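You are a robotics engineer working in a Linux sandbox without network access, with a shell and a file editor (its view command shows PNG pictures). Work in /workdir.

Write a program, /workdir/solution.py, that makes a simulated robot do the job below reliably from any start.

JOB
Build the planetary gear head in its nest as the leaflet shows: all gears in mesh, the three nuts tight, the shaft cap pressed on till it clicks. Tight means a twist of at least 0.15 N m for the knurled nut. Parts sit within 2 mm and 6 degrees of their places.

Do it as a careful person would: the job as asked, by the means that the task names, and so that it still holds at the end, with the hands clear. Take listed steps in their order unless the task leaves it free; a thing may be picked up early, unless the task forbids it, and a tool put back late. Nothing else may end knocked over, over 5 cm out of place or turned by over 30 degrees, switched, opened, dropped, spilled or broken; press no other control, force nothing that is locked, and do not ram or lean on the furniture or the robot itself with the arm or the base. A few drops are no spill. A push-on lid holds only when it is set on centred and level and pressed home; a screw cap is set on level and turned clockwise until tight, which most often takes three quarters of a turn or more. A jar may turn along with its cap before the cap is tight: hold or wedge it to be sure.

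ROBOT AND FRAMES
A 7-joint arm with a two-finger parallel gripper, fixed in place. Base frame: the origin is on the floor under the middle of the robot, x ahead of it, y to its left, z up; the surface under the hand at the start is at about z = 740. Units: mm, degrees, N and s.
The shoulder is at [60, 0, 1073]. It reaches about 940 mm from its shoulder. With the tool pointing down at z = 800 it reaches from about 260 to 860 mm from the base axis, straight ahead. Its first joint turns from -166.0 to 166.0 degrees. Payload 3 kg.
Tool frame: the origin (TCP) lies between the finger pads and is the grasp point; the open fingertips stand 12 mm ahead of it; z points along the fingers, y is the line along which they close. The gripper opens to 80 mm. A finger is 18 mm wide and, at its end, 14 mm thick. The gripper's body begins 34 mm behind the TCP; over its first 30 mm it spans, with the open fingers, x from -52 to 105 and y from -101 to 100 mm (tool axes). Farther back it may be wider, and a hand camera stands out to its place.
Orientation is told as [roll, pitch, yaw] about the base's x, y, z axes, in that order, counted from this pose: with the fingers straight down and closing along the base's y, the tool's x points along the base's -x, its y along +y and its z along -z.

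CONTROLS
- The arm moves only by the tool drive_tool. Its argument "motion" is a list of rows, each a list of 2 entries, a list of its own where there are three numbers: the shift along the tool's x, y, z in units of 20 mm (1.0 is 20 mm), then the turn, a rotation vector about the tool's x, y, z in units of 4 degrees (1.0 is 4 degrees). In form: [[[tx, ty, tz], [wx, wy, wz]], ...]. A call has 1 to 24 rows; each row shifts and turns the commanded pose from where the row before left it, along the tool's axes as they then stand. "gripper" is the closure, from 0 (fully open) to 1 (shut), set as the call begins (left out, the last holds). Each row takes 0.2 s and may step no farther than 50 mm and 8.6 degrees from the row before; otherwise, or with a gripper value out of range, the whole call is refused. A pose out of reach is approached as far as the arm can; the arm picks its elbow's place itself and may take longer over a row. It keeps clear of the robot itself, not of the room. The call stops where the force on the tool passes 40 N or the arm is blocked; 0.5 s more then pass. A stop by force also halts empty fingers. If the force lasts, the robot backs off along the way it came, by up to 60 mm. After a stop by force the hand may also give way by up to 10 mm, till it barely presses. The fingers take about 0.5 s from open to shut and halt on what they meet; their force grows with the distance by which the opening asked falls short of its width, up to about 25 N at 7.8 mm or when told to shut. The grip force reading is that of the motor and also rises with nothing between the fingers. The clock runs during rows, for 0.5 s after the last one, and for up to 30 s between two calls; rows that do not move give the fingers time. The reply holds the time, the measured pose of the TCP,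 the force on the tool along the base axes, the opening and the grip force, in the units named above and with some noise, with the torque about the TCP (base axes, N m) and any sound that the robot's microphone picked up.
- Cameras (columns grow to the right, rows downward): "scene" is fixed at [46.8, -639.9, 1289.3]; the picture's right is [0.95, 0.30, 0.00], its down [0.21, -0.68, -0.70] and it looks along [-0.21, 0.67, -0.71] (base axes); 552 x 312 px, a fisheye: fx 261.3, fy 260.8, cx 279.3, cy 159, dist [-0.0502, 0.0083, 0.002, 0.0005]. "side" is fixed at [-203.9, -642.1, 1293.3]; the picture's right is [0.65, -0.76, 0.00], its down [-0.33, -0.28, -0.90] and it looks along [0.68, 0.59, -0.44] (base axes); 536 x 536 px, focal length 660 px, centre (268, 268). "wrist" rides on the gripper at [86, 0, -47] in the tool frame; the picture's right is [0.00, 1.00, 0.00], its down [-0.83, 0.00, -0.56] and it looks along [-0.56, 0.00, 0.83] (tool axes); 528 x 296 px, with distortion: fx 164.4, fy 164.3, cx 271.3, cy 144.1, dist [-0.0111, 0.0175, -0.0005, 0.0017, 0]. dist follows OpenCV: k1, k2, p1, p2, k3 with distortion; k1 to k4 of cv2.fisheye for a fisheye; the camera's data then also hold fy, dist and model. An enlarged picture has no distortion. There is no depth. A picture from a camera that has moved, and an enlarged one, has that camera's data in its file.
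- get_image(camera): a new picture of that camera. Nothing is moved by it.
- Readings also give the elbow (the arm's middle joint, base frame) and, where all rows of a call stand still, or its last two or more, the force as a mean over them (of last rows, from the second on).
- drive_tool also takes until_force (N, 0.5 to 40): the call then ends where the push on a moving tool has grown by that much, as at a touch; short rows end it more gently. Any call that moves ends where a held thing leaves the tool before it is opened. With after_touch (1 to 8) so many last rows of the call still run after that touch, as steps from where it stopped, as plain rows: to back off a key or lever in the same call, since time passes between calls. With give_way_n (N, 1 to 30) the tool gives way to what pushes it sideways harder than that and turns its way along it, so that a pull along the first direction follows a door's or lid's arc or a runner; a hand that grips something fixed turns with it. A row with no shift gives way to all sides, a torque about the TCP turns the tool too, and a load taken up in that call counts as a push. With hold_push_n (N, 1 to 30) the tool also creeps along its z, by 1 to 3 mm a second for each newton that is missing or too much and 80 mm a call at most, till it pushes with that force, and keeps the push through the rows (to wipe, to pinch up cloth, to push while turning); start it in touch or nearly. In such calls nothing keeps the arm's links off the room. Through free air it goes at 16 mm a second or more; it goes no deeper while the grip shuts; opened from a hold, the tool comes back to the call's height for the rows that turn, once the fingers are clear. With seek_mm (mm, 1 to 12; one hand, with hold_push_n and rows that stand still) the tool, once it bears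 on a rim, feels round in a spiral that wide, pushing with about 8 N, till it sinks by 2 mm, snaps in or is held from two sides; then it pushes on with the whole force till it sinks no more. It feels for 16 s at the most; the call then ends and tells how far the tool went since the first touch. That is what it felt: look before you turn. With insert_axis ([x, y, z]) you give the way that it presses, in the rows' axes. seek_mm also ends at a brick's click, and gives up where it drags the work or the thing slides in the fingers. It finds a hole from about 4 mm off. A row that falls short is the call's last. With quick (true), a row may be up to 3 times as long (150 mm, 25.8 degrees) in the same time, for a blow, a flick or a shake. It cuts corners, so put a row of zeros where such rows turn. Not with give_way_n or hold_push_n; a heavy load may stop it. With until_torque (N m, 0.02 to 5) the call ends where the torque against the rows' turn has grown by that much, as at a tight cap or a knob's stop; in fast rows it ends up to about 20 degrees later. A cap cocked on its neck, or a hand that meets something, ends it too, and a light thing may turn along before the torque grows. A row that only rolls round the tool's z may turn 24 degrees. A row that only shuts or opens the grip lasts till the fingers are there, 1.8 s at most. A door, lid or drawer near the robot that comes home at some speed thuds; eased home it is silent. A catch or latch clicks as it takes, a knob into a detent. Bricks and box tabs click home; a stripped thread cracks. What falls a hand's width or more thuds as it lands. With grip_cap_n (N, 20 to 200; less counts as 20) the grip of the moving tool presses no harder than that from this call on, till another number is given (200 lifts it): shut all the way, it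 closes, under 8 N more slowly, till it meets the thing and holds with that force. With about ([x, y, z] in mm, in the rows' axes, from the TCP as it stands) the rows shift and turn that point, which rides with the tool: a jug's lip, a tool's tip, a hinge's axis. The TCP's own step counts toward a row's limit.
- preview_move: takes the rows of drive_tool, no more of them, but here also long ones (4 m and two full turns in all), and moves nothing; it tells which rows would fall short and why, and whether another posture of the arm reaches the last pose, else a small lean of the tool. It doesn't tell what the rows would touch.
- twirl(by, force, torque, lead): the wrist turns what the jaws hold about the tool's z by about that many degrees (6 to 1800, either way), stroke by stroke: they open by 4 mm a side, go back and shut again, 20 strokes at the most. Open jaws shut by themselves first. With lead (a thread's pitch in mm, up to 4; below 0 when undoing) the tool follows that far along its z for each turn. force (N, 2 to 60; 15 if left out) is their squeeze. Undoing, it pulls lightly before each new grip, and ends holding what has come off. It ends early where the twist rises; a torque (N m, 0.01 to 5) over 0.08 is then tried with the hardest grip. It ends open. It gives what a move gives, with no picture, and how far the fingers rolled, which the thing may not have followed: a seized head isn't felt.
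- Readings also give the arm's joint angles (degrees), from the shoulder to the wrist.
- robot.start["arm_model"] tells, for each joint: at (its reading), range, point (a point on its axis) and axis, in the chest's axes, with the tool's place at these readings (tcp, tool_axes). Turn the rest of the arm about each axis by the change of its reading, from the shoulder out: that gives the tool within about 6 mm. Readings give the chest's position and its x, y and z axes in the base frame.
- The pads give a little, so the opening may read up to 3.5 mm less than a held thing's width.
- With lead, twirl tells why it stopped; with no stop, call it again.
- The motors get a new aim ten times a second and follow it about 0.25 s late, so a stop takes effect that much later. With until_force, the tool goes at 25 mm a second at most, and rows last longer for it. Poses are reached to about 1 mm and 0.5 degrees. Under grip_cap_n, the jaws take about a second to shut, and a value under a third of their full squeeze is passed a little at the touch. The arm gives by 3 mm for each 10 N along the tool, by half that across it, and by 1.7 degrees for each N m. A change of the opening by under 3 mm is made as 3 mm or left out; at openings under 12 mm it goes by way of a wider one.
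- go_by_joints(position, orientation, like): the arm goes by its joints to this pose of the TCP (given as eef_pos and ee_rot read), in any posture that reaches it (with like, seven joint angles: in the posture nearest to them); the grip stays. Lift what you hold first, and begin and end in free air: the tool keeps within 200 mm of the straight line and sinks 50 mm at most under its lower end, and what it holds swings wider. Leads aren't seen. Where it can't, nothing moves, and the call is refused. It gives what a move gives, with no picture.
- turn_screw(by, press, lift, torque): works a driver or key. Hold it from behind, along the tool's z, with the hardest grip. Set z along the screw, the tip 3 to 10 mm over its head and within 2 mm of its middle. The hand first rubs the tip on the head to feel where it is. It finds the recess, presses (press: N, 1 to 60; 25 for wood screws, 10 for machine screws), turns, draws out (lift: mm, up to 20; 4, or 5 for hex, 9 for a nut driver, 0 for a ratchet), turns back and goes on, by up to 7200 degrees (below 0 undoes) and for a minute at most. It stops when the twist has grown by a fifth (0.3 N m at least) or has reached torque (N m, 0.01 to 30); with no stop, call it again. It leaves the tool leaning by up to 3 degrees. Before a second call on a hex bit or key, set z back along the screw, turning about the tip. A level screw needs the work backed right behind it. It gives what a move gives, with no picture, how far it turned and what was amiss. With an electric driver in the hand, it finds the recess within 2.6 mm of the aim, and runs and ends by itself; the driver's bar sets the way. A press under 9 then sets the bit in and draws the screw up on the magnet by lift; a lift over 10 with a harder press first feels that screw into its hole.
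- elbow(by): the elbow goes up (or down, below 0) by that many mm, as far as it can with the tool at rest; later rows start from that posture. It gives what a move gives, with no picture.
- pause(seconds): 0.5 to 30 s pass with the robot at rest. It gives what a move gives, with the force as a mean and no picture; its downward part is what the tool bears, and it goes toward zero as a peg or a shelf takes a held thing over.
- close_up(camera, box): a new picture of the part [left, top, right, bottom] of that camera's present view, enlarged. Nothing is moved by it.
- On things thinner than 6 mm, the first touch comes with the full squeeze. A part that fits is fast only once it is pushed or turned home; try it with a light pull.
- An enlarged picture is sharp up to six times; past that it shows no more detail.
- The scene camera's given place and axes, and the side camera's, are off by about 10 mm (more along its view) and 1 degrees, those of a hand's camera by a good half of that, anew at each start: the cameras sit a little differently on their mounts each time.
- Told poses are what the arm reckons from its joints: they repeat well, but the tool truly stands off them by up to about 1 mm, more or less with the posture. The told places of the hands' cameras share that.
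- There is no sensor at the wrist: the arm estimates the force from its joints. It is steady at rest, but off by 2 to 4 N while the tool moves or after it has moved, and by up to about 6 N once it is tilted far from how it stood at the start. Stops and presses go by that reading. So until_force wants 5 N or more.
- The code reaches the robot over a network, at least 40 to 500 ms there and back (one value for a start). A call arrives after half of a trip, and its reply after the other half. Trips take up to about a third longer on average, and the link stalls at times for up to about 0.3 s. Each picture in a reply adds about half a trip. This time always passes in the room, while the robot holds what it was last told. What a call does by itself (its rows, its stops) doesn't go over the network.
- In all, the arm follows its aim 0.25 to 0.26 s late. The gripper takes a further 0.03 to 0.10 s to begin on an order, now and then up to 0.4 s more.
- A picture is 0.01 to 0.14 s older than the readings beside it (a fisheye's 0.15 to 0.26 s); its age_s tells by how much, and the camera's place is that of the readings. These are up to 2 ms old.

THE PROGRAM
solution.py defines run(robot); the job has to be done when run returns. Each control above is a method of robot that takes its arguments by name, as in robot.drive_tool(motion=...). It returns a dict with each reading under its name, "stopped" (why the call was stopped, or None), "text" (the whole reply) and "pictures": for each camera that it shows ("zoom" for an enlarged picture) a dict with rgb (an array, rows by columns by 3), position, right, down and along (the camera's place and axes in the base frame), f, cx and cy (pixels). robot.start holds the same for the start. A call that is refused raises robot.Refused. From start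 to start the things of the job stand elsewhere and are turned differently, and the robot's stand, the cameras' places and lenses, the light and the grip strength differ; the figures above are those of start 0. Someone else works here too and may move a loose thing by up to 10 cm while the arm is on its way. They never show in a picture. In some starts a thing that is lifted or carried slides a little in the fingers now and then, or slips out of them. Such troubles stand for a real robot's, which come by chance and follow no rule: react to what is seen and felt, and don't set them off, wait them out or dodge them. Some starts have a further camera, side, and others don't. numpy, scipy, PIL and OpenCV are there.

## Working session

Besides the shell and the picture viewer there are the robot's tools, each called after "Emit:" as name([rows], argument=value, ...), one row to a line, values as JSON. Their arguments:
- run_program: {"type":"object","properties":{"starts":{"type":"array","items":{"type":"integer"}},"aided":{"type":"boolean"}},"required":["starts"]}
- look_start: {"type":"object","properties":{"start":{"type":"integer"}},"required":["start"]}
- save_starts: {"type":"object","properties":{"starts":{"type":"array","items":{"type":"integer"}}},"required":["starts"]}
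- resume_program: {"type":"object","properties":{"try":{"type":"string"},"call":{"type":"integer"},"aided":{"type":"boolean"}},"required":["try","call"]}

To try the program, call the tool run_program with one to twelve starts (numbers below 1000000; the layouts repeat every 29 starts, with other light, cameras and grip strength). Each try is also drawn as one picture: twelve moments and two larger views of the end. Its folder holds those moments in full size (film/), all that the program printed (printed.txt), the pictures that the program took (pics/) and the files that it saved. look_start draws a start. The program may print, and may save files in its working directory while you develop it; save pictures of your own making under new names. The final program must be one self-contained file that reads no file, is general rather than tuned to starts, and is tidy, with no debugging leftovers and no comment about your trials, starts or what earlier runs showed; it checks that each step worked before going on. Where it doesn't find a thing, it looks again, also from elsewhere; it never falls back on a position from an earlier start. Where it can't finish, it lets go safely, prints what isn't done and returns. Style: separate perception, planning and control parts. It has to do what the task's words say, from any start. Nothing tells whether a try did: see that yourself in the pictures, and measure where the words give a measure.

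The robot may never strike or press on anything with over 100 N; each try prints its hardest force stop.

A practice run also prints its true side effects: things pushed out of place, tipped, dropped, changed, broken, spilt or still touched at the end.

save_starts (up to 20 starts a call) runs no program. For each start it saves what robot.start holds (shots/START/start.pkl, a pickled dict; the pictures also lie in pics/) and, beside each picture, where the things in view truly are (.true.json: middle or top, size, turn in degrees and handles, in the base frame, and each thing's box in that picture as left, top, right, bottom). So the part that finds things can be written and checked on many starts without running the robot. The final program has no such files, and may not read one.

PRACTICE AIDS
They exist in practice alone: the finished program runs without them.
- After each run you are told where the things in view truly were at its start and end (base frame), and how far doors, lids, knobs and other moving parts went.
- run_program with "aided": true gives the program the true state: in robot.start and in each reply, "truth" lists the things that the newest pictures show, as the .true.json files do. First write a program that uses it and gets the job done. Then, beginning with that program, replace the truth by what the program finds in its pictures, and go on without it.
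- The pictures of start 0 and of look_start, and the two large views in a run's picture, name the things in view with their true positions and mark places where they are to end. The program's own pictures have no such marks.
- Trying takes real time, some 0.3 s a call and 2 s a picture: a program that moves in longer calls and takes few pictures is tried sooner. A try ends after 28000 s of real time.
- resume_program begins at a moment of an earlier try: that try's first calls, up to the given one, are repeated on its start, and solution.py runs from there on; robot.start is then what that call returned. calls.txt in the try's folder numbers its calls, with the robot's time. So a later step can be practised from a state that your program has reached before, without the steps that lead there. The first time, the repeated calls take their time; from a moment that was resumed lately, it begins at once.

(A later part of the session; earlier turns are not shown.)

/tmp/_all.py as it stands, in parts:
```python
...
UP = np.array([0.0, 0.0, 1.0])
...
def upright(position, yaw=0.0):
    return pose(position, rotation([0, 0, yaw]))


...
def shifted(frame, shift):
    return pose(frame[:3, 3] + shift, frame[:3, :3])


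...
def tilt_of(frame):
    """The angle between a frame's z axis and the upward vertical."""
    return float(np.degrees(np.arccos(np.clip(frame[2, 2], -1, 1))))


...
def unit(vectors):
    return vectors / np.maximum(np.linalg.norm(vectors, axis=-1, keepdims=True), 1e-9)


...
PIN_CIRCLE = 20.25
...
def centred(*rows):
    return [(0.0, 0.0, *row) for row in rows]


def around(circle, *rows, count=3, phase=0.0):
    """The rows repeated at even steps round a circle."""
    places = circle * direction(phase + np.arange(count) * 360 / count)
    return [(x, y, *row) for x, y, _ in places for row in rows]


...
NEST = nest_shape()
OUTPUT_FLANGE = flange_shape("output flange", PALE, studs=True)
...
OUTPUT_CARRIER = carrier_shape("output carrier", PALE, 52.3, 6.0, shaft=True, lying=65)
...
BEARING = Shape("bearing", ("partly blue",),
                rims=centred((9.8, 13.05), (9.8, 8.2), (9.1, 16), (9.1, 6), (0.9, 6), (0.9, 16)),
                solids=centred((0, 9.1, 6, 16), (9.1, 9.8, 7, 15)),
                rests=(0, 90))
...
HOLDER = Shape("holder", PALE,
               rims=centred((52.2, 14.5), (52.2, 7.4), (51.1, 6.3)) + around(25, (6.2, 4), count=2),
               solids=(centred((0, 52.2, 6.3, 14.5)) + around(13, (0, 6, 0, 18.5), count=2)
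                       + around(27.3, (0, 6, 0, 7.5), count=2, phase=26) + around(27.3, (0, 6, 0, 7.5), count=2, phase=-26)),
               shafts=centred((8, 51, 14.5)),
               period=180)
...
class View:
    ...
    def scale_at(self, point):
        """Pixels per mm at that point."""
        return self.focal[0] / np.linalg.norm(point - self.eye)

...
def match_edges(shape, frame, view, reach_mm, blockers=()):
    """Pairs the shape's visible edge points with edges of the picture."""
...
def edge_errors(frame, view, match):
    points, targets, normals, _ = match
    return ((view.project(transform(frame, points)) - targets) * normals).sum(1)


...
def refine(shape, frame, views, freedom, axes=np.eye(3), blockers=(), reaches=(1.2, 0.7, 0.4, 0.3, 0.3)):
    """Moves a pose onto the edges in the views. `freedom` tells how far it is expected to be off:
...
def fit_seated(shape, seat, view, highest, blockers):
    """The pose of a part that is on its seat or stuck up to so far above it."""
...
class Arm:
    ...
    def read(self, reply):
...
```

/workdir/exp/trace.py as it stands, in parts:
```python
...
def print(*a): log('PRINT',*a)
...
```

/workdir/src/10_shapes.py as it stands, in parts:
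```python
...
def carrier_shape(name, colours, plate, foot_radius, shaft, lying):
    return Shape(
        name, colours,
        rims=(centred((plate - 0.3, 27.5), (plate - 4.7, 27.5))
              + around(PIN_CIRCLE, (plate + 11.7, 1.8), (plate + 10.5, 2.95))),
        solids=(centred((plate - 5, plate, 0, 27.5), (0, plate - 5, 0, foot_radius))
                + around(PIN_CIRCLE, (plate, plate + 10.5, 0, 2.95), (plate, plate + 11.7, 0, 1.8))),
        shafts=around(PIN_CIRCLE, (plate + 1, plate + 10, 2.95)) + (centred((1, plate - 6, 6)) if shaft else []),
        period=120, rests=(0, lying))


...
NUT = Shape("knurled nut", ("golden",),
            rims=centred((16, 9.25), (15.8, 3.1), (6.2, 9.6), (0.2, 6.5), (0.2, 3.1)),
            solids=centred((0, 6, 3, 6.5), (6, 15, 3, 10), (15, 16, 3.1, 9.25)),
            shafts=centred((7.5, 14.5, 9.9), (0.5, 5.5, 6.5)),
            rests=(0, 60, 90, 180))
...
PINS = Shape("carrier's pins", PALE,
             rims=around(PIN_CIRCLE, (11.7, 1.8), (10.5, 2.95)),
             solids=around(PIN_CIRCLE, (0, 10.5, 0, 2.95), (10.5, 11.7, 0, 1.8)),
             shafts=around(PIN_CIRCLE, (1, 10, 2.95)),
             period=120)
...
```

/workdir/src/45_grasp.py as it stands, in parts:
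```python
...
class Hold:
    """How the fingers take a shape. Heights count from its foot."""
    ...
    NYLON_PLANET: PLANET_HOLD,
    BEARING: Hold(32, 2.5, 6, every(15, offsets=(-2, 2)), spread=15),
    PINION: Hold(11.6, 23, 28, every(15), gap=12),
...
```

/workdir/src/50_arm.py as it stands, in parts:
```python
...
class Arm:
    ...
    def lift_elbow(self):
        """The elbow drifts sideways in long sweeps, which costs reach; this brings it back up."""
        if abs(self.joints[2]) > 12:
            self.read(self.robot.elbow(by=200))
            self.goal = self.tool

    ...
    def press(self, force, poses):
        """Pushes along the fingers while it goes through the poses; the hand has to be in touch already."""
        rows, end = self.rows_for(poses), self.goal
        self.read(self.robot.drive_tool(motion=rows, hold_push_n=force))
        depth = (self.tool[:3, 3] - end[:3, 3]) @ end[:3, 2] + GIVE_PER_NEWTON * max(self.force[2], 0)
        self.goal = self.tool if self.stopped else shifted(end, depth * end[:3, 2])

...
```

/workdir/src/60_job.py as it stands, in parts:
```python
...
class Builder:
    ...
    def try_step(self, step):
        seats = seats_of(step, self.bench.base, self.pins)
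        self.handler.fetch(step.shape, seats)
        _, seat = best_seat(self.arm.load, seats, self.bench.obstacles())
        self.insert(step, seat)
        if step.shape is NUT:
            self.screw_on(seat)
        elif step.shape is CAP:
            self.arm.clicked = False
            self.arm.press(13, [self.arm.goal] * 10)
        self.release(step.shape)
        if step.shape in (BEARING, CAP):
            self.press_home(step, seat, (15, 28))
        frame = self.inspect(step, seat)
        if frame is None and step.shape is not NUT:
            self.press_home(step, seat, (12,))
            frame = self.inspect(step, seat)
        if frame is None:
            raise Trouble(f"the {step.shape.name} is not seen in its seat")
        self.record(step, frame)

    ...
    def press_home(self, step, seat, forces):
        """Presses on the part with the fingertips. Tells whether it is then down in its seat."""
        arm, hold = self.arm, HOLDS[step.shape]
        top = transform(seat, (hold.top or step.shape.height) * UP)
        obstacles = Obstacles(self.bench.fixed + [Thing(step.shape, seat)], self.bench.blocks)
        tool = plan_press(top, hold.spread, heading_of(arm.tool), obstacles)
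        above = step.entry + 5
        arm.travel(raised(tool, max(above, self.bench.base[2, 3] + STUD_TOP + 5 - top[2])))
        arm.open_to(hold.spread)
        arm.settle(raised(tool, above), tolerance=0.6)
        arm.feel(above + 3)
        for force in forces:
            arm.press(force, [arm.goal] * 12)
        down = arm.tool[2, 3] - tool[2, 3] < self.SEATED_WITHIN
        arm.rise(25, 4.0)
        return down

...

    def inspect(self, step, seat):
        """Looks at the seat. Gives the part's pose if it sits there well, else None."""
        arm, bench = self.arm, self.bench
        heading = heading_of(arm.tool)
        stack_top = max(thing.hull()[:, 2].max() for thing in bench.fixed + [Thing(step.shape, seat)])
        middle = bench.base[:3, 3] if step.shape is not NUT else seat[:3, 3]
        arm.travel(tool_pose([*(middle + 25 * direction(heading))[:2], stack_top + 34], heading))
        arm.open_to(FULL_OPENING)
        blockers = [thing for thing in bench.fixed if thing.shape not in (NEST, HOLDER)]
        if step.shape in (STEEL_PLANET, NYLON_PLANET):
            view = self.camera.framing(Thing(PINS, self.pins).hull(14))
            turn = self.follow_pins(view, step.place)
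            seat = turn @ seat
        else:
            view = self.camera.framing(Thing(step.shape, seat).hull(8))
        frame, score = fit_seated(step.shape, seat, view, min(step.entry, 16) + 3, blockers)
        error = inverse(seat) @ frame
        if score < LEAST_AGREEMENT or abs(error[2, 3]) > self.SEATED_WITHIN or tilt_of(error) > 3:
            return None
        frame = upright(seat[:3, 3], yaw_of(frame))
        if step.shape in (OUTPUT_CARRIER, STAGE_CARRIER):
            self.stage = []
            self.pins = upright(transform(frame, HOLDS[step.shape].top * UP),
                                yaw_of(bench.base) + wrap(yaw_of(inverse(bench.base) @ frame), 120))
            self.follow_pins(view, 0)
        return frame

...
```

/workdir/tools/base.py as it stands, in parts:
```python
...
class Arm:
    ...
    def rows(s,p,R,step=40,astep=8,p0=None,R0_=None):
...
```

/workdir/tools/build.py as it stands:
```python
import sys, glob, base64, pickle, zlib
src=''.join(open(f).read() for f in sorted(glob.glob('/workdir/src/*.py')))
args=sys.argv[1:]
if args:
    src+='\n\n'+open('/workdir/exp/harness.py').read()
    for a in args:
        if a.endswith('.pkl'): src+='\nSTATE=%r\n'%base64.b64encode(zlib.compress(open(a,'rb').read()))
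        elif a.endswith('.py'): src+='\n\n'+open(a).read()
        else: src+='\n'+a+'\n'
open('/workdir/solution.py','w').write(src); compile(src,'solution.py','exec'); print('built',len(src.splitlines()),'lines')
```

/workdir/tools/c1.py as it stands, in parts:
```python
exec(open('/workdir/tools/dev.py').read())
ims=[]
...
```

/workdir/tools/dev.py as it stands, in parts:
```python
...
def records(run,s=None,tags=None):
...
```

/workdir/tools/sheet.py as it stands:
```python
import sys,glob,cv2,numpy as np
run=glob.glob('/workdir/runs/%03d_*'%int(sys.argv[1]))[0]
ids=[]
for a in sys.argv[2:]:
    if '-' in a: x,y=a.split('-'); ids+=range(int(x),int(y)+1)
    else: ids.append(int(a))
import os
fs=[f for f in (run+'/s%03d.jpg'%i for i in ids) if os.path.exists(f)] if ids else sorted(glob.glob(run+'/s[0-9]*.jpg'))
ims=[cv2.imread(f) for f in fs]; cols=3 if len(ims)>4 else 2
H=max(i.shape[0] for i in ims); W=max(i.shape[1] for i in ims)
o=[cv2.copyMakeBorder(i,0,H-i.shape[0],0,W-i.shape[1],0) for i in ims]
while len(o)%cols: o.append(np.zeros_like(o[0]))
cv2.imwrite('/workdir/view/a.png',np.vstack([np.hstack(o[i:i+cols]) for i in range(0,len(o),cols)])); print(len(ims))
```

```bash
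cd /workdir && cat > tools/bundle.py <<'E'
exec(open('/workdir/tools/dev.py').read())
def groups_of(shape):
    keys=[];idx=[]
    for x,y,z,r in shape.rims:
        k=(round(np.hypot(x,y),2),z,r)
        if k not in keys: keys.append(k)
        idx.append(keys.index(k))
    return keys,idx
def with_params(shape,keys,idx,P):
    rims=[]
    for (x,y,z,r),i in zip(shape.rims,idx):
        rims.append((x,y,P[i][0],P[i][1]))
    return replace(shape,rims=rims)
def bundle(shape,obs,rounds=(0.6,0.45,0.35,0.3,0.3),zprior=0.15):
    """obs: list of (frame, views, blockers, zsigma)"""
    keys,idx=groups_of(shape); P=np.array([k[1:] for k in keys],float); P0=P.copy()
    frames=[o[0] for o in obs]; D=np.zeros((len(obs),4))
    fr=lambda j,d:shifted(frames[j],d[:3])@upright([0,0,0],d[3]*(1 if shape.keyed else 0))
    for j,o in enumerate(obs):
        f=refine(shape,frames[j],o[1],[1.5,1.5,0,0,0,2*shape.keyed],blockers=o[2]); frames[j]=f
    for reach in rounds:
        cur=with_params(shape,keys,idx,P); rows=[];res=[];W=[];G=[]
        for j,o in enumerate(obs):
            for v in o[1]:
                f=fr(j,D[j]); sc=v.scale_at(f[:3,3]+shape.height*UP)
                for n,(rim,i) in enumerate(list(zip(cur.rims,idx))+[(None,-1)]):
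                    if rim is None and not cur.shafts: continue
                    one=replace(cur,rims=[rim] if rim else [],shafts=[] if rim else cur.shafts)
                    m=match_edges(one,f,v,reach,o[2])
                    if not len(m[0]): continue
                    e=edge_errors(f,v,m)/sc; J=np.zeros((len(e),P.size+D.size))
                    if rim:
                        out=unit((m[0]-[rim[0],rim[1],0])*[1,1,0])
                        for c,d in enumerate((UP,out)): J[:,2*i+c]=(edge_errors(f,v,(m[0]+0.01*d,*m[1:]))/sc-e)/0.01
                    for c in range(4): J[:,P.size+4*j+c]=(edge_errors(fr(j,D[j]+0.01*np.eye(4)[c]),v,m)/sc-e)/0.01
                    rows.append(J);res.append(e);W.append(m[3]);G.append(np.full(len(e),i))
        J,e,w,g=map(np.concatenate,(rows,res,W,G))
        sig=np.concatenate([np.full(P.size,1.0)]+[[1.5,1.5,o[3],2] for o in obs]); x0=np.concatenate([(P-P0).ravel(),D.ravel()]); st=np.zeros(len(sig))
        for _ in range(8):
            t=w/(1+((e+J@st)/0.12)**2)/0.5**2
            H=J.T*t@J+np.diag(sig**-2.); st=-np.linalg.solve(H,J.T@(t*e)+x0/sig**2)
        P+=st[:P.size].reshape(P.shape); D+=st[P.size:].reshape(D.shape)
    sd=np.sqrt(np.diag(np.linalg.inv(H)))[:P.size].reshape(P.shape); e=e+J@st
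    print('==',shape.name,len(obs),'obs; dz',D[:,2].round(1))
    for i,k in enumerate(keys): print('  ',k,'->',P[i].round(2),'sd',sd[i].round(2),'n',(g==i).sum(),'w %.2f'%w[g==i].mean(),'hit %.2f'%np.mean(w[g==i]*(abs(e[g==i])<0.15)))
    if (g==-1).any(): print('   shafts hit %.2f'%np.mean(w[g==-1]*(abs(e[g==-1])<0.15)))
    return with_params(shape,keys,idx,P),[fr(j,D[j]) for j in range(len(obs))]
def gather(shape,runs):
    obs=[]
    for run,s in runs:
        last=None
        for r in records(run,s,('measure','shut','seated')):
            if r.extra[0]!=shape.name: continue
            f=r.extra[1]
            if r.tag=='measure':
                last=None
                if tilt_of(f)<5 and abs(f[2,3]-r.bench.table)<1: obs.append([f,r.views,(),0.3]); last=f
            elif r.tag=='shut' and last is not None and abs(f[2,3]-last[2,3])<2: obs.append([shifted(f,[0,0,last[2,3]-f[2,3]]),r.views,(),0.3])
            elif r.tag=='seated':
                bl=[t for t in r.bench.fixed if t.shape not in (NEST,HOLDER)]
                obs.append([fit_seated(shape,f,r.views[0],3,bl)[0] if False else f,r.views,bl,0.3])
    return obs
E
cat > tools/b1.py <<'E'
exec(open('/workdir/tools/bundle.py').read())
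plate=52.3
sh=replace(OUTPUT_CARRIER,rims=centred((plate,26.8),(plate-0.8,27.55),(plate-5.2,27.55))+around(PIN_CIRCLE,(plate+11.7,1.8),(plate+10.5,2.95),(plate,2.95)),
  solids=centred((plate-5,plate-.8,0,27.5),(plate-.8,plate,0,26.8),(0,plate-5,0,6))+OUTPUT_CARRIER.solids[2:])
obs=gather(OUTPUT_CARRIER,[(27,0)])
bundle(sh,obs)
for s in (OUTPUT_FLANGE,BEARING): bundle(s,gather(s,[(27,0)]))
E
python3 tools/b1.py
```

```text
== output carrier 6 obs; dz [-0.1  0.   0.2 -0.   0.  -0.1]
   (np.float64(0.0), 52.3, 26.8) -> [52.3  27.39] sd [0.14 0.03] n 719 w 0.87 hit 0.65
   (np.float64(0.0), 51.5, 27.55) -> [51.65 28.05] sd [0.14 0.03] n 713 w 0.95 hit 0.71
   (np.float64(0.0), 47.099999999999994, 27.55) -> [47.1  28.05] sd [0.17 0.05] n 369 w 0.80 hit 0.57
   (np.float64(20.25), 64.0, 1.8) -> [63.83  1.78] sd [0.14 0.04] n 336 w 0.71 hit 0.55
   (np.float64(20.25), 62.8, 2.95) -> [62.6   3.04] sd [0.14 0.04] n 394 w 0.82 hit 0.66
   (np.float64(20.25), 52.3, 2.95) -> [52.48  2.99] sd [0.16 0.05] n 267 w 0.85 hit 0.68
   shafts hit 0.70
== output flange 3 obs; dz [0. 0. 0.]
   (np.float64(0.0), 7.7, 38) -> [ 7.94 38.08] sd [0.21 0.06] n 336 w 0.91 hit 0.74
   (np.float64(0.0), 0.5, 38) -> [ 0.79 37.87] sd [0.31 0.12] n 128 w 0.86 hit 0.62
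   (np.float64(0.0), 18, 19.5) -> [17.65 19.98] sd [0.22 0.06] n 219 w 0.96 hit 0.66
   (np.float64(0.0), 18, 17.2) -> [18.51 16.97] sd [0.27 0.1 ] n 182 w 0.70 hit 0.25
   (np.float64(0.0), 17, 16.2) -> [16.99 16.25] sd [0.24 0.07] n 176 w 0.97 hit 0.66
   (np.float64(0.0), 11, 16.2) -> [10.76 16.75] sd [0.54 0.23] n 96 w 0.69 hit 0.21
   (np.float64(44.5), 7.7, 7.5) -> [7.81 7.65] sd [0.21 0.05] n 320 w 0.86 hit 0.67
   (np.float64(44.5), 72.5, 1.5) -> [72.77  1.75] sd [0.18 0.06] n 112 w 0.91 hit 0.67
   shafts hit 0.58
== bearing 3 obs; dz [-0.2  0.1  0. ]
   (np.float64(0.0), 9.8, 13.05) -> [ 9.65 13.07] sd [0.21 0.04] n 196 w 1.00 hit 0.88
   (np.float64(0.0), 9.8, 8.2) -> [9.56 8.26] sd [0.22 0.06] n 136 w 0.96 hit 0.72
   (np.float64(0.0), 9.1, 16) -> [ 9.32 16.07] sd [0.22 0.04] n 223 w 0.90 hit 0.74
   (np.float64(0.0), 9.1, 6) -> [9.2  5.91] sd [0.22 0.06] n 104 w 0.99 hit 0.88
   (np.float64(0.0), 0.9, 6) -> [0.69 5.96] sd [0.4  0.12] n 45 w 0.78 hit 0.47
   (np.float64(0.0), 0.9, 16) -> [ 0.6  16.04] sd [0.29 0.15] n 69 w 0.83 hit 0.78
```

```bash
cd /workdir && grep -B1 -A2 ' elbow ' runs/027_start0/out.txt | grep -E '^ +[#.]' | awk '{o=""; for(i=1;i<=NF;i++) if($i ~ /^J3=/) o=$i; printf "%s%s %s  ", ($2=="elbow"?"E":""), $1, o; if(++n%12==0) print ""}' | head -12; echo; grep -o 'J3=[-0-9]*' runs/027_start0/out.txt | cut -d= -f2 | sort -n | uniq -c | awk '{printf "%s:%s ",$2,$1}'; grep -c elbow runs/027_start0/out.txt
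```

```text
.14 J3=17  E#15 J3=17  .16 J3=17  .18 J3=9  .21 J3=14  E#22 J3=14  .23 J3=14  .25 J3=19  E#26 J3=19  .27 J3=19  .29 J3=14  E#30 J3=14  
.31 J3=14  .33 J3=34  E#34 J3=12  .35 J3=12  .48 J3=28  E#49 J3=18  .50 J3=18  .57 J3=-17  E#58 J3=-17  .59 J3=-17  .71 J3=39  E#72 J3=29  
.73 J3=29  .75 J3=24  E#76 J3=24  .77 J3=24  .190 J3=19  E#191 J3=19  .192 J3=16  .198 J3=20  E#199 J3=20  .200 J3=20  .203 J3=17  E#204 J3=17  
.205 J3=17  .207 J3=16  E#208 J3=16  .209 J3=15  .252 J3=-20  E#253 J3=-20  .254 J3=-20  .257 J3=35  E#258 J3=13  .259 J3=13  .262 J3=-16  E#263 J3=-17  
.264 J3=-16  .266 J3=-18  E#267 J3=-18  .268 J3=-18  .278 J3=-53  E#279 J3=-53  .280 J3=-58  .292 J3=-32  E#293 J3=-23  .294 J3=-23  .297 J3=-24  E#298 J3=-12  
.299 J3=-12  .301 J3=-13  E#302 J3=-13  .303 J3=-13  .305 J3=15  E#306 J3=15  .307 J3=15  .315 J3=17  E#316 J3=17  .317 J3=16  .324 J3=21  E#325 J3=21  
.326 J3=21  .329 J3=-15  E#330 J3=-15  .331 J3=-15  .337 J3=40  E#338 J3=32  .339 J3=31  .345 J3=-29  E#346 J3=-17  .347 J3=-17  .350 J3=24  E#351 J3=24  
.352 J3=24  .354 J3=21  E#355 J3=3  .356 J3=3  .370 J3=39  E#371 J3=9  .372 J3=9  .382 J3=14  E#383 J3=14  .384 J3=13  .392 J3=36  E#393 J3=36  
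.394 J3=36  .403 J3=17  E#404 J3=17  .405 J3=17  .406 J3=16  .411 J3=38  E#412 J3=30  .413 J3=24  .415 J3=29  E#416 J3=29  .417 J3=30  .419 J3=13  
E#420 J3=13  .421 J3=13  .426 J3=-30  E#427 J3=-30  .428 J3=-30  .430 J3=-16  E#431 J3=-16  .432 J3=-16  .435 J3=17  E#436 J3=17  .437 J3=16  .439 J3=12  
E#440 J3=12  .441 J3=12  .456 J3=13  E#457 J3=13  .458 J3=13  .460 J3=26  E#461 J3=26  .462 J3=26  .464 J3=33  E#465 J3=10  .466 J3=11  .470 J3=-36  
E#471 J3=-36  .472 J3=-30  .474 J3=-47  E#475 J3=-34  .476 J3=-34  .478 J3=-19  E#479 J3=-19  .480 J3=-20  .487 J3=-36  E#488 J3=-12  .489 J3=-12  .491 J3=-26  

-58:1 -53:2 -47:4 -40:3 -39:3 -37:4 -36:4 -34:5 -33:7 -32:8 -31:5 -30:17 -29:10 -28:2 -26:10 -25:9 -24:7 -23:8 -22:5 -21:8 -20:12 -19:26 -18:32 -17:20 -16:24 -15:15 -14:6 -13:15 -12:20 -11:16 -10:6 -9:11 -8:25 -7:13 -6:15 -5:37 -4:23 -3:8 -2:28 -1:37 -0:32 0:18 1:19 2:43 3:27 4:14 5:18 6:11 7:18 8:16 9:23 10:23 11:14 12:19 13:14 14:31 15:22 16:37 17:31 18:15 19:19 20:13 21:14 22:25 23:4 24:12 25:1 26:12 27:6 28:9 29:10 30:6 31:2 32:4 33:2 34:2 35:4 36:3 37:1 38:2 39:4 40:1 41:2 42:1 45:1 46:3 189
```

```bash
cd /workdir && python3 - <<'E'
import re
def sub(p,a,b):
    s=open(p).read(); assert s.count(a)==1,(p,a,s.count(a)); open(p,'w').write(s.replace(a,b))
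p='src/10_shapes.py'
sub(p,'''        rims=(centred((plate - 0.3, 27.5), (plate - 4.7, 27.5))
              + around(PIN_CIRCLE, (plate + 11.7, 1.8), (plate + 10.5, 2.95))),
        solids=(centred((plate - 5, plate, 0, 27.5), (0, plate - 5, 0, foot_radius))
                + around(PIN_CIRCLE, (plate, plate + 10.5, 0, 2.95), (plate, plate + 11.7, 0, 1.8))),
        shafts=around(PIN_CIRCLE, (plate + 1, plate + 10, 2.95)) + (centred((1, plate - 6, 6)) if shaft else []),
''','''        rims=(centred((plate, 27.4), (plate - 0.6, 28), (plate - 5.2, 28))
              + around(PIN_CIRCLE, (plate + 11.6, 1.8), (plate + 10.4, 3), (plate, 3))),
        solids=(centred((plate - 5.5, plate - 0.6, 0, 28), (plate - 0.6, plate, 0, 27.4), (0, plate - 5, 0, foot_radius))
                + around(PIN_CIRCLE, (plate, plate + 10.4, 0, 3), (plate, plate + 11.6, 0, 1.8))),
        shafts=around(PIN_CIRCLE, (plate + 1, plate + 10, 3)) + (centred((1, plate - 6, 6)) if shaft else []),
''')
sub(p,'''             rims=around(PIN_CIRCLE, (11.7, 1.8), (10.5, 2.95)),
             solids=around(PIN_CIRCLE, (0, 10.5, 0, 2.95), (10.5, 11.7, 0, 1.8)),
             shafts=around(PIN_CIRCLE, (1, 10, 2.95)),''','''             rims=around(PIN_CIRCLE, (11.6, 1.8), (10.4, 3), (0, 3)),
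             solids=around(PIN_CIRCLE, (0, 10.4, 0, 3), (10.4, 11.6, 0, 1.8)),
             shafts=around(PIN_CIRCLE, (1, 10, 3)),''')
p='src/45_grasp.py'
sub(p,'Hold(32, 2.5, 6, every','Hold(32, 3.5, 6.5, every')
p='src/50_arm.py'
sub(p,'abs(self.joints[2]) > 12','abs(self.joints[2]) > 25')
p='src/60_job.py'
sub(p,'''        down = arm.tool[2, 3] - tool[2, 3] < self.SEATED_WITHIN
''','''        down = arm.tool[2, 3] - tool[2, 3] < self.SEATED_WITHIN
        arm.press(3, [arm.goal] * 5)
''')
sub(p,'''        if frame is None and step.shape is not NUT:
            self.press_home(step, seat, (12,))
            frame = self.inspect(step, seat)
''','''        if frame is None and step.shape is not NUT:
            felt = self.press_home(step, seat, (12,))
            frame = self.inspect(step, seat, 3.0 if felt else self.SEATED_WITHIN)
''')
sub(p,'def inspect(self, step, seat):','def inspect(self, step, seat, within=SEATED_WITHIN):')
sub(p,'abs(error[2, 3]) > self.SEATED_WITHIN','abs(error[2, 3]) > within')
E
python3 tools/build.py exp/trace.py "Builder.ATTEMPTS=3" "Scout.SURVEY_HEIGHTS=(320.0,230.0)"
```

```text
built 2267 lines
```

Emit:
run_program(starts=[0,7,21])

```text
start 0: the program ran to its end; ended at 1322 s after 736 calls; force stops 0; side effects: none; picture: runs/028_start0/film.png
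truly, at the start (base frame, mm): output flange middle [599.0, 150.0, 776.0], turned -176.0 degrees; gear head bearing middle [608.0, 494.0, 745.0], turned -171.0 degrees; gear head bearing middle [346.0, 146.0, 745.0], turned -129.0 degrees; output carrier middle [467.0, -22.0, 772.0], turned -102.0 degrees; stage carrier middle [379.0, -74.0, 755.0], turned 158.0 degrees; tall ring gear middle [485.0, 233.0, 755.0], turned 85.0 degrees; short ring gear middle [583.0, -66.0, 749.0], turned 8.0 degrees; steel planet gear middle [382.0, 332.0, 746.0], turned 1.0 degrees; steel planet gear middle [553.0, 569.0, 746.0], turned 71.0 degrees; steel planet gear middle [659.0, 409.0, 746.0], turned -26.0 degrees; nylon planet gear middle [490.0, -404.0, 746.0], turned 29.0 degrees; nylon planet gear middle [600.0, 57.0, 746.0], turned -104.0 degrees; nylon planet gear middle [301.0, -256.0, 746.0], turned -103.0 degrees; input pinion middle [450.0, -201.0, 763.0], turned 115.0 degrees; input flange middle [592.0, -289.0, 749.0], turned -148.0 degrees; knurled nut middle [285.0, -182.0, 748.0], turned 165.0 degrees
truly, at the end (base frame, mm): output flange middle [457.0, 94.0, 810.0], turned -120.0 degrees; gear head bearing middle [608.0, 494.0, 745.0], turned -171.0 degrees; gear head bearing middle [461.0, 100.0, 790.0], turned -99.0 degrees; output carrier middle [461.0, 100.0, 781.0], turned -180.0 degrees; stage carrier middle [379.0, -74.0, 755.0], turned 158.0 degrees; tall ring gear middle [486.0, 202.0, 785.0], turned 9.0 degrees; short ring gear middle [583.0, -66.0, 749.0], turned 8.0 degrees; steel planet gear middle [382.0, 332.0, 746.0], turned 1.0 degrees; steel planet gear middle [553.0, 569.0, 746.0], turned 71.0 degrees; steel planet gear middle [659.0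, 409.0, 746.0], turned -26.0 degrees; nylon planet gear middle [490.0, -404.0, 746.0], turned 29.0 degrees; nylon planet gear middle [600.0, 57.0, 746.0], turned -104.0 degrees; nylon planet gear middle [301.0, -256.0, 746.0], turned -103.0 degrees; input pinion middle [450.0, -201.0, 763.0], turned 115.0 degrees; input flange middle [592.0, -289.0, 749.0], turned -148.0 degrees; knurled nut middle [285.0, -182.0, 748.0], turned 165.0 degrees

start 7: the program ran to its end; ended at 996 s after 601 calls; force stops 1, the hardest at 40 N; side effects: none; picture: runs/028_start7/film.png
truly, at the start (base frame, mm): output flange middle [424.0, 385.0, 776.0], turned 14.0 degrees; gear head bearing middle [582.0, 347.0, 745.0], turned -141.0 degrees; gear head bearing middle [347.0, 200.0, 745.0], turned 15.0 degrees; output carrier middle [651.0, 18.0, 772.0], turned -85.0 degrees; stage carrier middle [502.0, -233.0, 755.0], turned -166.0 degrees; tall ring gear middle [558.0, 235.0, 755.0], turned -25.0 degrees; short ring gear middle [376.0, -58.0, 749.0], turned -105.0 degrees; steel planet gear middle [397.0, 39.0, 746.0], turned 22.0 degrees; steel planet gear middle [653.0, 229.0, 746.0], turned 171.0 degrees; steel planet gear middle [651.0, 482.0, 746.0], turned -91.0 degrees; nylon planet gear middle [571.0, -352.0, 746.0], turned 103.0 degrees; nylon planet gear middle [645.0, -521.0, 746.0], turned 172.0 degrees; nylon planet gear middle [352.0, -196.0, 746.0], turned -164.0 degrees; input pinion middle [643.0, -206.0, 763.0], turned 19.0 degrees; input flange middle [546.0, -122.0, 749.0], turned -82.0 degrees; knurled nut middle [525.0, -332.0, 748.0], turned -65.0 degrees
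truly, at the end (base frame, mm): output flange middle [517.0, 0.0, 810.0], turned 0.0 degrees; gear head bearing middle [582.0, 347.0, 745.0], turned -141.0 degrees; gear head bearing middle [511.0, 0.0, 790.0], turned 0.0 degrees; output carrier middle [510.0, 0.0, 781.0], turned -179.0 degrees; stage carrier middle [510.0, 0.0, 816.0], turned -173.0 degrees; tall ring gear middle [507.0, -6.0, 797.0], turned -120.0 degrees; short ring gear middle [507.0, -6.0, 822.0], turned -120.0 degrees; steel planet gear middle [531.0, 1.0, 807.0], turned 19.0 degrees; steel planet gear middle [500.0, 18.0, 807.0], turned -147.0 degrees; steel planet gear middle [501.0, -18.0, 807.0], turned -123.0 degrees; nylon planet gear middle [571.0, -352.0, 746.0], turned 103.0 degrees; nylon planet gear middle [645.0, -521.0, 746.0], turned 172.0 degrees; nylon planet gear middle [531.0, 3.0, 825.0], turned -134.0 degrees; input pinion middle [643.0, -206.0, 763.0], turned 19.0 degrees; input flange middle [546.0, -122.0, 749.0], turned -82.0 degrees; knurled nut middle [525.0, -332.0, 748.0], turned -65.0 degrees

start 21: the program ran to its end; ended at 628 s after 385 calls; force stops 0; side effects: none; picture: runs/028_start21/film.png
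truly, at the start (base frame, mm): output flange middle [427.0, -66.0, 776.0], turned -139.0 degrees; gear head bearing middle [512.0, 96.0, 745.0], turned -168.0 degrees; gear head bearing middle [542.0, 222.0, 745.0], turned 163.0 degrees; output carrier middle [777.0, 406.0, 772.0], turned -65.0 degrees; stage carrier middle [643.0, 75.0, 755.0], turned -104.0 degrees; tall ring gear middle [662.0, 243.0, 755.0], turned 153.0 degrees; short ring gear middle [493.0, -356.0, 749.0], turned -136.0 degrees; steel planet gear middle [413.0, 227.0, 746.0], turned -46.0 degrees; steel planet gear middle [456.0, 73.0, 746.0], turned 171.0 degrees; steel planet gear middle [671.0, 410.0, 746.0], turned 162.0 degrees; nylon planet gear middle [857.0, -194.0, 746.0], turned 19.0 degrees; nylon planet gear middle [483.0, -188.0, 746.0], turned 52.0 degrees; nylon planet gear middle [808.0, -417.0, 746.0], turned -87.0 degrees; input pinion middle [657.0, -456.0, 763.0], turned -144.0 degrees; input flange middle [643.0, -316.0, 749.0], turned 149.0 degrees; knurled nut middle [615.0, -211.0, 748.0], turned 105.0 degrees
truly, at the end (base frame, mm): output flange middle [557.0, -6.0, 810.0], turned -120.0 degrees; gear head bearing middle [560.0, 0.0, 790.0], turned 177.0 degrees; gear head bearing middle [542.0, 222.0, 745.0], turned 163.0 degrees; output carrier middle [560.0, 0.0, 781.0], turned -61.0 degrees; stage carrier middle [560.0, -1.0, 816.0], turned 60.0 degrees; tall ring gear middle [557.0, 6.0, 797.0], turned 120.0 degrees; short ring gear middle [557.0, -6.0, 822.0], turned -120.0 degrees; steel planet gear middle [550.0, 18.0, 807.0], turned -119.0 degrees; steel planet gear middle [581.0, 0.0, 807.0], turned -165.0 degrees; steel planet gear middle [550.0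, -18.0, 807.0], turned 119.0 degrees; nylon planet gear middle [857.0, -194.0, 746.0], turned 19.0 degrees; nylon planet gear middle [581.0, 0.0, 825.0], turned 74.0 degrees; nylon planet gear middle [808.0, -417.0, 746.0], turned -87.0 degrees; input pinion middle [657.0, -456.0, 763.0], turned -144.0 degrees; input flange middle [643.0, -316.0, 749.0], turned 149.0 degrees; knurled nut middle [615.0, -211.0, 748.0], turned 105.0 degrees
```

```bash
cd /workdir; for d in runs/028*; do echo $d; grep -E '^(PRINT|====|END|Trace|[A-Za-z]*Error)' $d/out.txt | cut -c1-150; done
```

```text
runs/028_start0
==== STEP output flange/0 call 84 real 109
==== STEP bearing/0 call 111 real 139
==== STEP output carrier/0 call 143 real 186
==== STEP tall ring gear/0 call 168 real 219
PRINT the tall ring gear slipped out of the fingers; trying again
PRINT no tall ring gear is to be seen; trying again
PRINT no tall ring gear is to be seen; trying again
PRINT Stopped: the tall ring gear did not go in. Not built in: tall ring gear, steel planet gear, steel planet gear, steel planet gear, stage carrier,
END real 930 cpu 168
runs/028_start21
==== STEP output flange/0 call 69 real 97
==== STEP bearing/0 call 95 real 126
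==== STEP output carrier/0 call 129 real 175
==== STEP tall ring gear/0 call 176 real 238
==== STEP steel planet gear/0 call 201 real 283
==== STEP steel planet gear/1 call 224 real 314
PRINT the steel planet gear is not where it was just now; trying again
==== STEP steel planet gear/2 call 266 real 376
==== STEP stage carrier/0 call 294 real 433
==== STEP short ring gear/0 call 327 real 649
==== STEP nylon planet gear/0 call 353 real 707
==== STEP nylon planet gear/1 call 377 real 741
PRINT the hand cannot get at the nylon planet gear; trying again
PRINT the hand cannot get at the nylon planet gear; trying again
PRINT the hand cannot get at the nylon planet gear; trying again
PRINT Stopped: the nylon planet gear did not go in. Not built in: nylon planet gear, nylon planet gear, input pinion, input flange, knurled nut, knurl
END real 748 cpu 66
runs/028_start7
==== STEP output flange/0 call 82 real 111
==== STEP bearing/0 call 108 real 139
==== STEP output carrier/0 call 147 real 197
PRINT the output carrier slipped out of the fingers; trying again
==== STEP tall ring gear/0 call 216 real 284
PRINT the tall ring gear is not where it was just now; trying again
==== STEP steel planet gear/0 call 252 real 332
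==== STEP steel planet gear/1 call 281 real 375
==== STEP steel planet gear/2 call 308 real 423
==== STEP stage carrier/0 call 339 real 488
==== STEP short ring gear/0 call 370 real 618
==== STEP nylon planet gear/0 call 396 real 684
==== STEP nylon planet gear/1 call 424 real 816
PRINT the nylon planet gear does not come to stand where it can be taken; trying again
PRINT the nylon planet gear does not come to stand where it can be taken; trying again
PRINT the nylon planet gear does not come to stand where it can be taken; trying again
PRINT Stopped: the nylon planet gear did not go in. Not built in: nylon planet gear, nylon planet gear, input pinion, input flange, knurled nut, knurl
END real 1014 cpu 110
```

```bash
cd /workdir && cat > tools/lg.sh <<'E'
#!/bin/bash
# lg.sh RUN START 'from regex' nlines [all]
f=$(printf "/workdir/runs/%03d_start%s/out.txt" $1 $2)
if [ -n "$5" ]; then cat $f; else grep -v '^    \.' $f; fi | grep -v -E '^  shot' | sed -E 's/stopped in row ([0-9]+): the force on the tool changed by as much as was asked.*/TOUCH r\1/; s/ J3=-?[0-9] / /; s/ tilt 0.0//; s/\(the readings.*//' | grep -A$(( $4 - 1 )) -m1 -E "$3" | cut -c1-190
E
chmod +x tools/lg.sh; tools/lg.sh 28 0 'STEP tall' 32 all; tools/lg.sh 28 7 'STEP output carrier' 26 all | tail -14
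```

```text
==== STEP tall ring gear/0 call 168 real 219
  plan (grip(180.0, 0.0) lean 0, True) heading 23
> look_closely tall ring gear [486.57 225.34 740.90] yaw -156.8 23.15
    .169 drive n8  t271 [519.6 240.2 881.6] [0.2 0.3 23.1] F[-1 -2 -1] w80.0 g0 J3=17 J7=9 
    .170 drive n5  t272 [519.6 239.3 844.0] [0.2 0.2 23.0] F[1 2 1] w80.0 g0 J3=16 J7=11 
  identify look_closely [492.89 227.7 ] -> tall ring gear [486.15 225.29 740.90] yaw -154.8
  plan (grip(180.0, 0.0) lean 0, True) heading 25
> pick tall ring gear [486.15 225.29 740.90] yaw -154.8 view grip(180.0, 0.0) lean 0
    .172 drive n4  t275 [485.8 224.9 843.9] [0.2 -0.2 25.2] F[0 -1 1] w80.0 g0 J3=17 J7=9 
    .173 drive n7  t277 [485.7 225.5 791.0] [0.2 -0.1 25.2] F[1 -2 0] w80.0 g0 J3=13 J7=13 
  measure tall ring gear [486.39 225.30 740.80] yaw -154.7 moved [ 0.24  0.01 -0.1 ] score 0.61
    .175 drive n2  t278 [485.9 225.2 789.6] [0.2 -0.1 25.2] F[1 -1 1] w80.0 g0 J3=12 J7=13 
    .176 drive n6  t280 [486.2 225.3 789.4] [0.2 -0.1 25.2] F[0 0 -2] w80.0 g0 J3=12 J7=13 
   #177 drive n5 until=8 t282 [485.7 225.1 773.7] [0.2 -0.1 25.2] F[2 1 1] w80.0 g0 J3=11 J7=14 
     tips -13.2 
   #178 drive n1 gripp=1 t283 [485.6 225.2 773.8] [0.2 -0.1 25.2] F[1 1 2] w75.6 g25 J3=11 J7=14 
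  shut [-0.81 -0.76 33.  ] change [-0.11 -0.67 -0.  ] [ 0.   -0.    0.05] score 0.59 
    .180 drive n4  t284 [485.7 225.3 787.3] [0.2 -0.1 25.2] F[2 -3 -8] w75.6 g25 J3=12 J7=13 
> insert tall ring gear/0 [461.19 99.14 782.90] yaw -120.2
   #181 drive n13  t287 [475.7 149.8 893.8] [0.4 0.0 45.2] F[0 0 -2] w0.0 g18 J3=17 J7=-26 heard: thud | stopped in row 11: the held thing left the tool; the commanded pose is now the measur
! insert the tall ring gear slipped out of the fingers
PRINT the tall ring gear slipped out of the fingers; trying again
> recover tall ring gear the tall ring gear slipped out of the fingers
    .182 drive n3  t288 [475.5 150.2 903.8] [0.4 0.0 45.2] F[-1 -1 -3] w0.0 g19 J3=17 J7=-26 
    .183 drive n2  t289 [475.5 150.1 903.7] [0.4 0.0 45.2] F[-1 -1 -3] w0.0 g19 J3=17 J7=-26 
> survey fn [475.7 149.8 893.8] (320.00)
   #184 drive n1 gripp=0 t290 [475.5 150.1 903.7] [0.4 0.0 45.2] F[-1 -1 -3] w80.0 g0 J3=17 J7=-26 
    .185 drive n11  t293 [489.3 196.9 987.9] [0.1 20.0 64.2] F[0 -1 -2] w80.0 g0 J3=22 J7=-28 
    .186 drive n2  t294 [489.6 197.3 987.5] [0.1 19.9 64.1] F[1 -1 -2] w80.0 g0 J3=22 J7=-28 
  patches 1
  identify scan [486.04 212.01] -> None
    .189 drive n17  t300 [443.4 -209.4 987.1] [0.3 19.9 10.7] F[2 -2 -1] w80.0 g0 J7=-28 
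    .155 drive n2  t262 [649.9 16.9 822.7] [0.0 0.0 35.0] F[0 0 1] w65.1 g0 J7=-28 
    .156 drive n6  t264 [650.1 17.0 822.9] [0.0 0.0 35.0] F[0 0 -1] w65.1 g0 J7=-28 
    .157 drive n6  t265 [649.5 17.1 822.1] [0.0 0.0 35.0] F[0 -1 -1] w65.1 g0 J7=-28 
   #158 drive n7 until=8 t267 [649.0 17.2 793.7] [0.0 0.1 35.0] F[0 -1 0] w65.1 g0 J7=-28 
     tips 7.4 
   #159 drive n1 gripp=1 t269 [649.0 17.0 793.7] [0.0 0.0 35.0] F[0 -1 0] w54.9 g31 J7=-28 
  shut [-2.35 -0.26 53.47] change [-0.08 -0.26 -0.  ] [-0.   -0.    0.01] score 0.71 
    .161 drive n4  t271 [648.9 17.0 807.5] [0.0 0.1 35.0] F[-1 0 -4] w54.9 g31 J7=-28 
> insert output carrier/0 [510.38 0.12 749.30] yaw 120.0
   #162 drive n13  t272 [649.2 17.0 872.6] [-0.1 -0.2 34.9] F[0 -1 -3] w0.0 g24 J7=-29 stopped in row 5: the held thing left the tool; the commanded pose is now the measured one
! insert the output carrier slipped out of the fingers
PRINT the output carrier slipped out of the fingers; trying again
> recover output carrier the output carrier slipped out of the fingers
    .163 drive n3  t273 [649.4 17.0 882.6] [-0.1 -0.2 35.0] F[1 0 -3] w0.0 g24 J3=10 J7=-29 
```

```bash
cd /workdir && grep -n 'shot' runs/028_start0/out.txt | sed -n '22,34p' | tr '\n' ' '; python3 tools/sheet.py 28 24-32
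```

```text
206:  shot 22 held 218:  shot 23 seated 226:  shot 24 id look_closely 232:  shot 25 measure 239:  shot 26 shut 253:  shot 27 scan 255:  shot 28 id scan 259:  shot 29 scan 264:  shot 30 scan 269:  shot 31 scan 274:  shot 32 scan 276:  shot 33 id scan 282:  shot 34 scan 9
```

View /workdir/runs/028_start0/film.png

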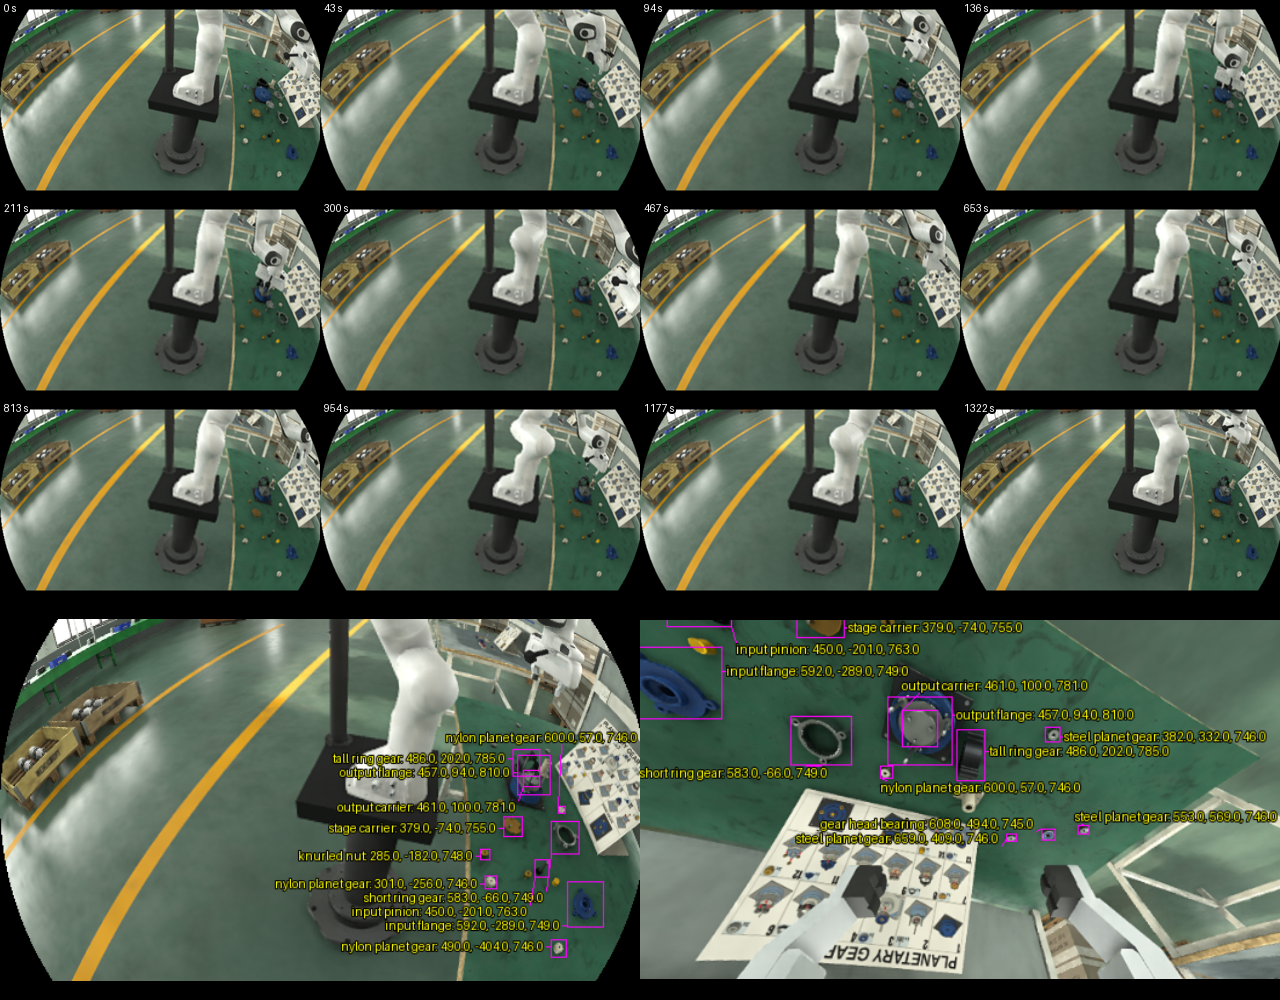

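```bash
cd /workdir && tools/lg.sh 28 7 'STEP nylon planet gear/1' 34; tools/lg.sh 28 21 'STEP nylon planet gear/1' 8; tools/lg.sh 28 21 'STEP steel planet gear/1' 12;  tools/lg.sh 28 7 'STEP tall' 12
```

```text
==== STEP nylon planet gear/1 call 424 real 816
  plan (grip(6.0, 0.0) lean 0, True) heading 6
   #425 drive n1 gripp=0.575 t711 [529.8 15.9 879.3] [0.0 0.1 40.3] F[1 -1 0] w34.2 g0 J7=-38 
> look_closely nylon planet gear [572.14 -351.99 740.30] yaw -0.0 6.00
  identify look_closely [ 571.97 -351.79] -> None
> survey fn [ 572.14 -351.99  746.3 ] (320.00)
   #429 drive n1 gripp=0 t719 [652.2 -344.2 842.0] [-0.1 0.0 6.1] F[-1 0 1] w79.5 g0 J3=-11 J7=-42 
  patches 1
  identify scan [ 572.33 -351.55] -> nylon planet gear [572.52 -351.96 740.30] yaw -0.0
  plan (grip(6.0, 0.0) lean 0, True) heading 6
   #434 drive n1 gripp=0.575 t726 [613.7 -350.1 985.6] [-0.1 20.1 8.7] F[1 1 -2] w34.2 g0 J3=-16 J7=-39 
> look_closely nylon planet gear [572.52 -351.96 740.30] yaw -0.0 6.00
  identify look_closely [ 572.31 -351.8 ] -> None
> survey fn [ 572.52 -351.96  746.3 ] (320.00)
   #439 drive n1 gripp=0 t735 [653.1 -343.4 843.1] [0.0 0.3 6.0] F[-1 -1 -1] w79.8 g0 J3=-12 J7=-42 
  patches 1
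  identify scan [ 572.11 -351.51] -> nylon planet gear [572.06 -351.95 740.30] yaw -0.0
  plan (grip(6.0, 0.0) lean 0, True) heading 6
   #444 drive n1 gripp=0.575 t743 [615.4 -350.2 987.1] [0.2 20.0 8.7] F[1 -1 -2] w34.2 g0 J3=-17 J7=-39 
> look_closely nylon planet gear [572.06 -351.95 740.30] yaw -0.0 6.00
  identify look_closely [ 571.86 -351.78] -> None
> survey fn [ 572.06 -351.95  746.3 ] (320.00)
   #448 drive n1 gripp=0 t750 [653.0 -343.3 843.0] [0.1 0.1 6.0] F[1 0 0] w79.8 g0 J3=-11 J7=-42 
  patches 1
  identify scan [ 572.05 -351.61] -> nylon planet gear [572.15 -352.00 740.30] yaw -0.0
  plan (grip(6.0, 0.0) lean 0, True) heading 6
   #453 drive n1 gripp=0.575 t757 [615.2 -350.2 985.8] [0.1 20.1 8.7] F[1 0 -1] w33.6 g0 J3=-16 J7=-39 
> look_closely nylon planet gear [572.15 -352.00 740.30] yaw -0.0 6.00
  identify look_closely [ 571.95 -351.84] -> None
> survey fn [ 572.15 -352.    746.3 ] (320.00)
   #457 drive n1 gripp=0 t765 [652.9 -343.4 841.5] [0.2 0.3 6.1] F[0 2 -1] w80.1 g0 J3=-12 J7=-42 
  patches 1
  identify scan [ 571.97 -351.9 ] -> nylon planet gear [572.22 -351.94 740.30] yaw -0.0
  plan (grip(6.0, 0.0) lean 0, True) heading 6
==== STEP nylon planet gear/1 call 377 real 741
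PRINT the hand cannot get at the nylon planet gear; trying again
> recover nylon planet gear the hand cannot get at the nylon planet gear
> survey fn [578.7  16.7 880.8] (320.00)
PRINT the hand cannot get at the nylon planet gear; trying again
> recover nylon planet gear the hand cannot get at the nylon planet gear
> survey fn [578.8  16.7 890.7] (320.00)
PRINT the hand cannot get at the nylon planet gear; trying again
==== STEP steel planet gear/1 call 224 real 314
  plan (grip(78.0, 0.0) lean 0, True) heading 78
   #225 drive n1 gripp=0.575 t374 [582.4 12.9 881.3] [0.1 0.1 29.8] F[1 -2 0] w33.7 g0 J7=-29 
> look_closely steel planet gear [412.99 227.85 740.40] yaw -0.0 78.00
  identify look_closely [413.39 228.27] -> steel planet gear [413.10 227.69 740.40] yaw -0.0
  plan (grip(78.0, 0.0) lean 0, True) heading 80
> pick steel planet gear [413.10 227.69 740.40] yaw 1.7 view grip(78.0, 0.0) lean 0
  measure steel planet gear [412.70 228.70 740.43] yaw 1.7 moved [-0.4   1.01  0.03] score 0.00
! pick the steel planet gear is not where it was just now
PRINT the steel planet gear is not where it was just now; trying again
> recover steel planet gear the steel planet gear is not where it was just now
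> survey fn [412.6 227.  771.6] (320.00)
==== STEP tall ring gear/0 call 216 real 284
  plan (grip(300.0, 0.0) lean 0, True) heading 35
> look_closely tall ring gear [552.01 238.09 740.30] yaw 95.2 35.21
  identify look_closely [556.5  241.85] -> tall ring gear [551.69 237.87 740.30] yaw 95.1
  plan (grip(300.0, 0.0) lean 0, True) heading 35
> pick tall ring gear [551.69 237.87 740.30] yaw 95.1 view grip(300.0, 0.0) lean 0
  measure tall ring gear [553.82 240.38 740.37] yaw 95.5 moved [2.13 2.51 0.07] score 0.12
! pick the tall ring gear is not where it was just now
PRINT the tall ring gear is not where it was just now; trying again
> recover tall ring gear the tall ring gear is not where it was just now
> survey fn [551.9 237.7 789.8] (320.00)
  plan (grip(300.0, 0.0) lean 0, True) heading 35
```

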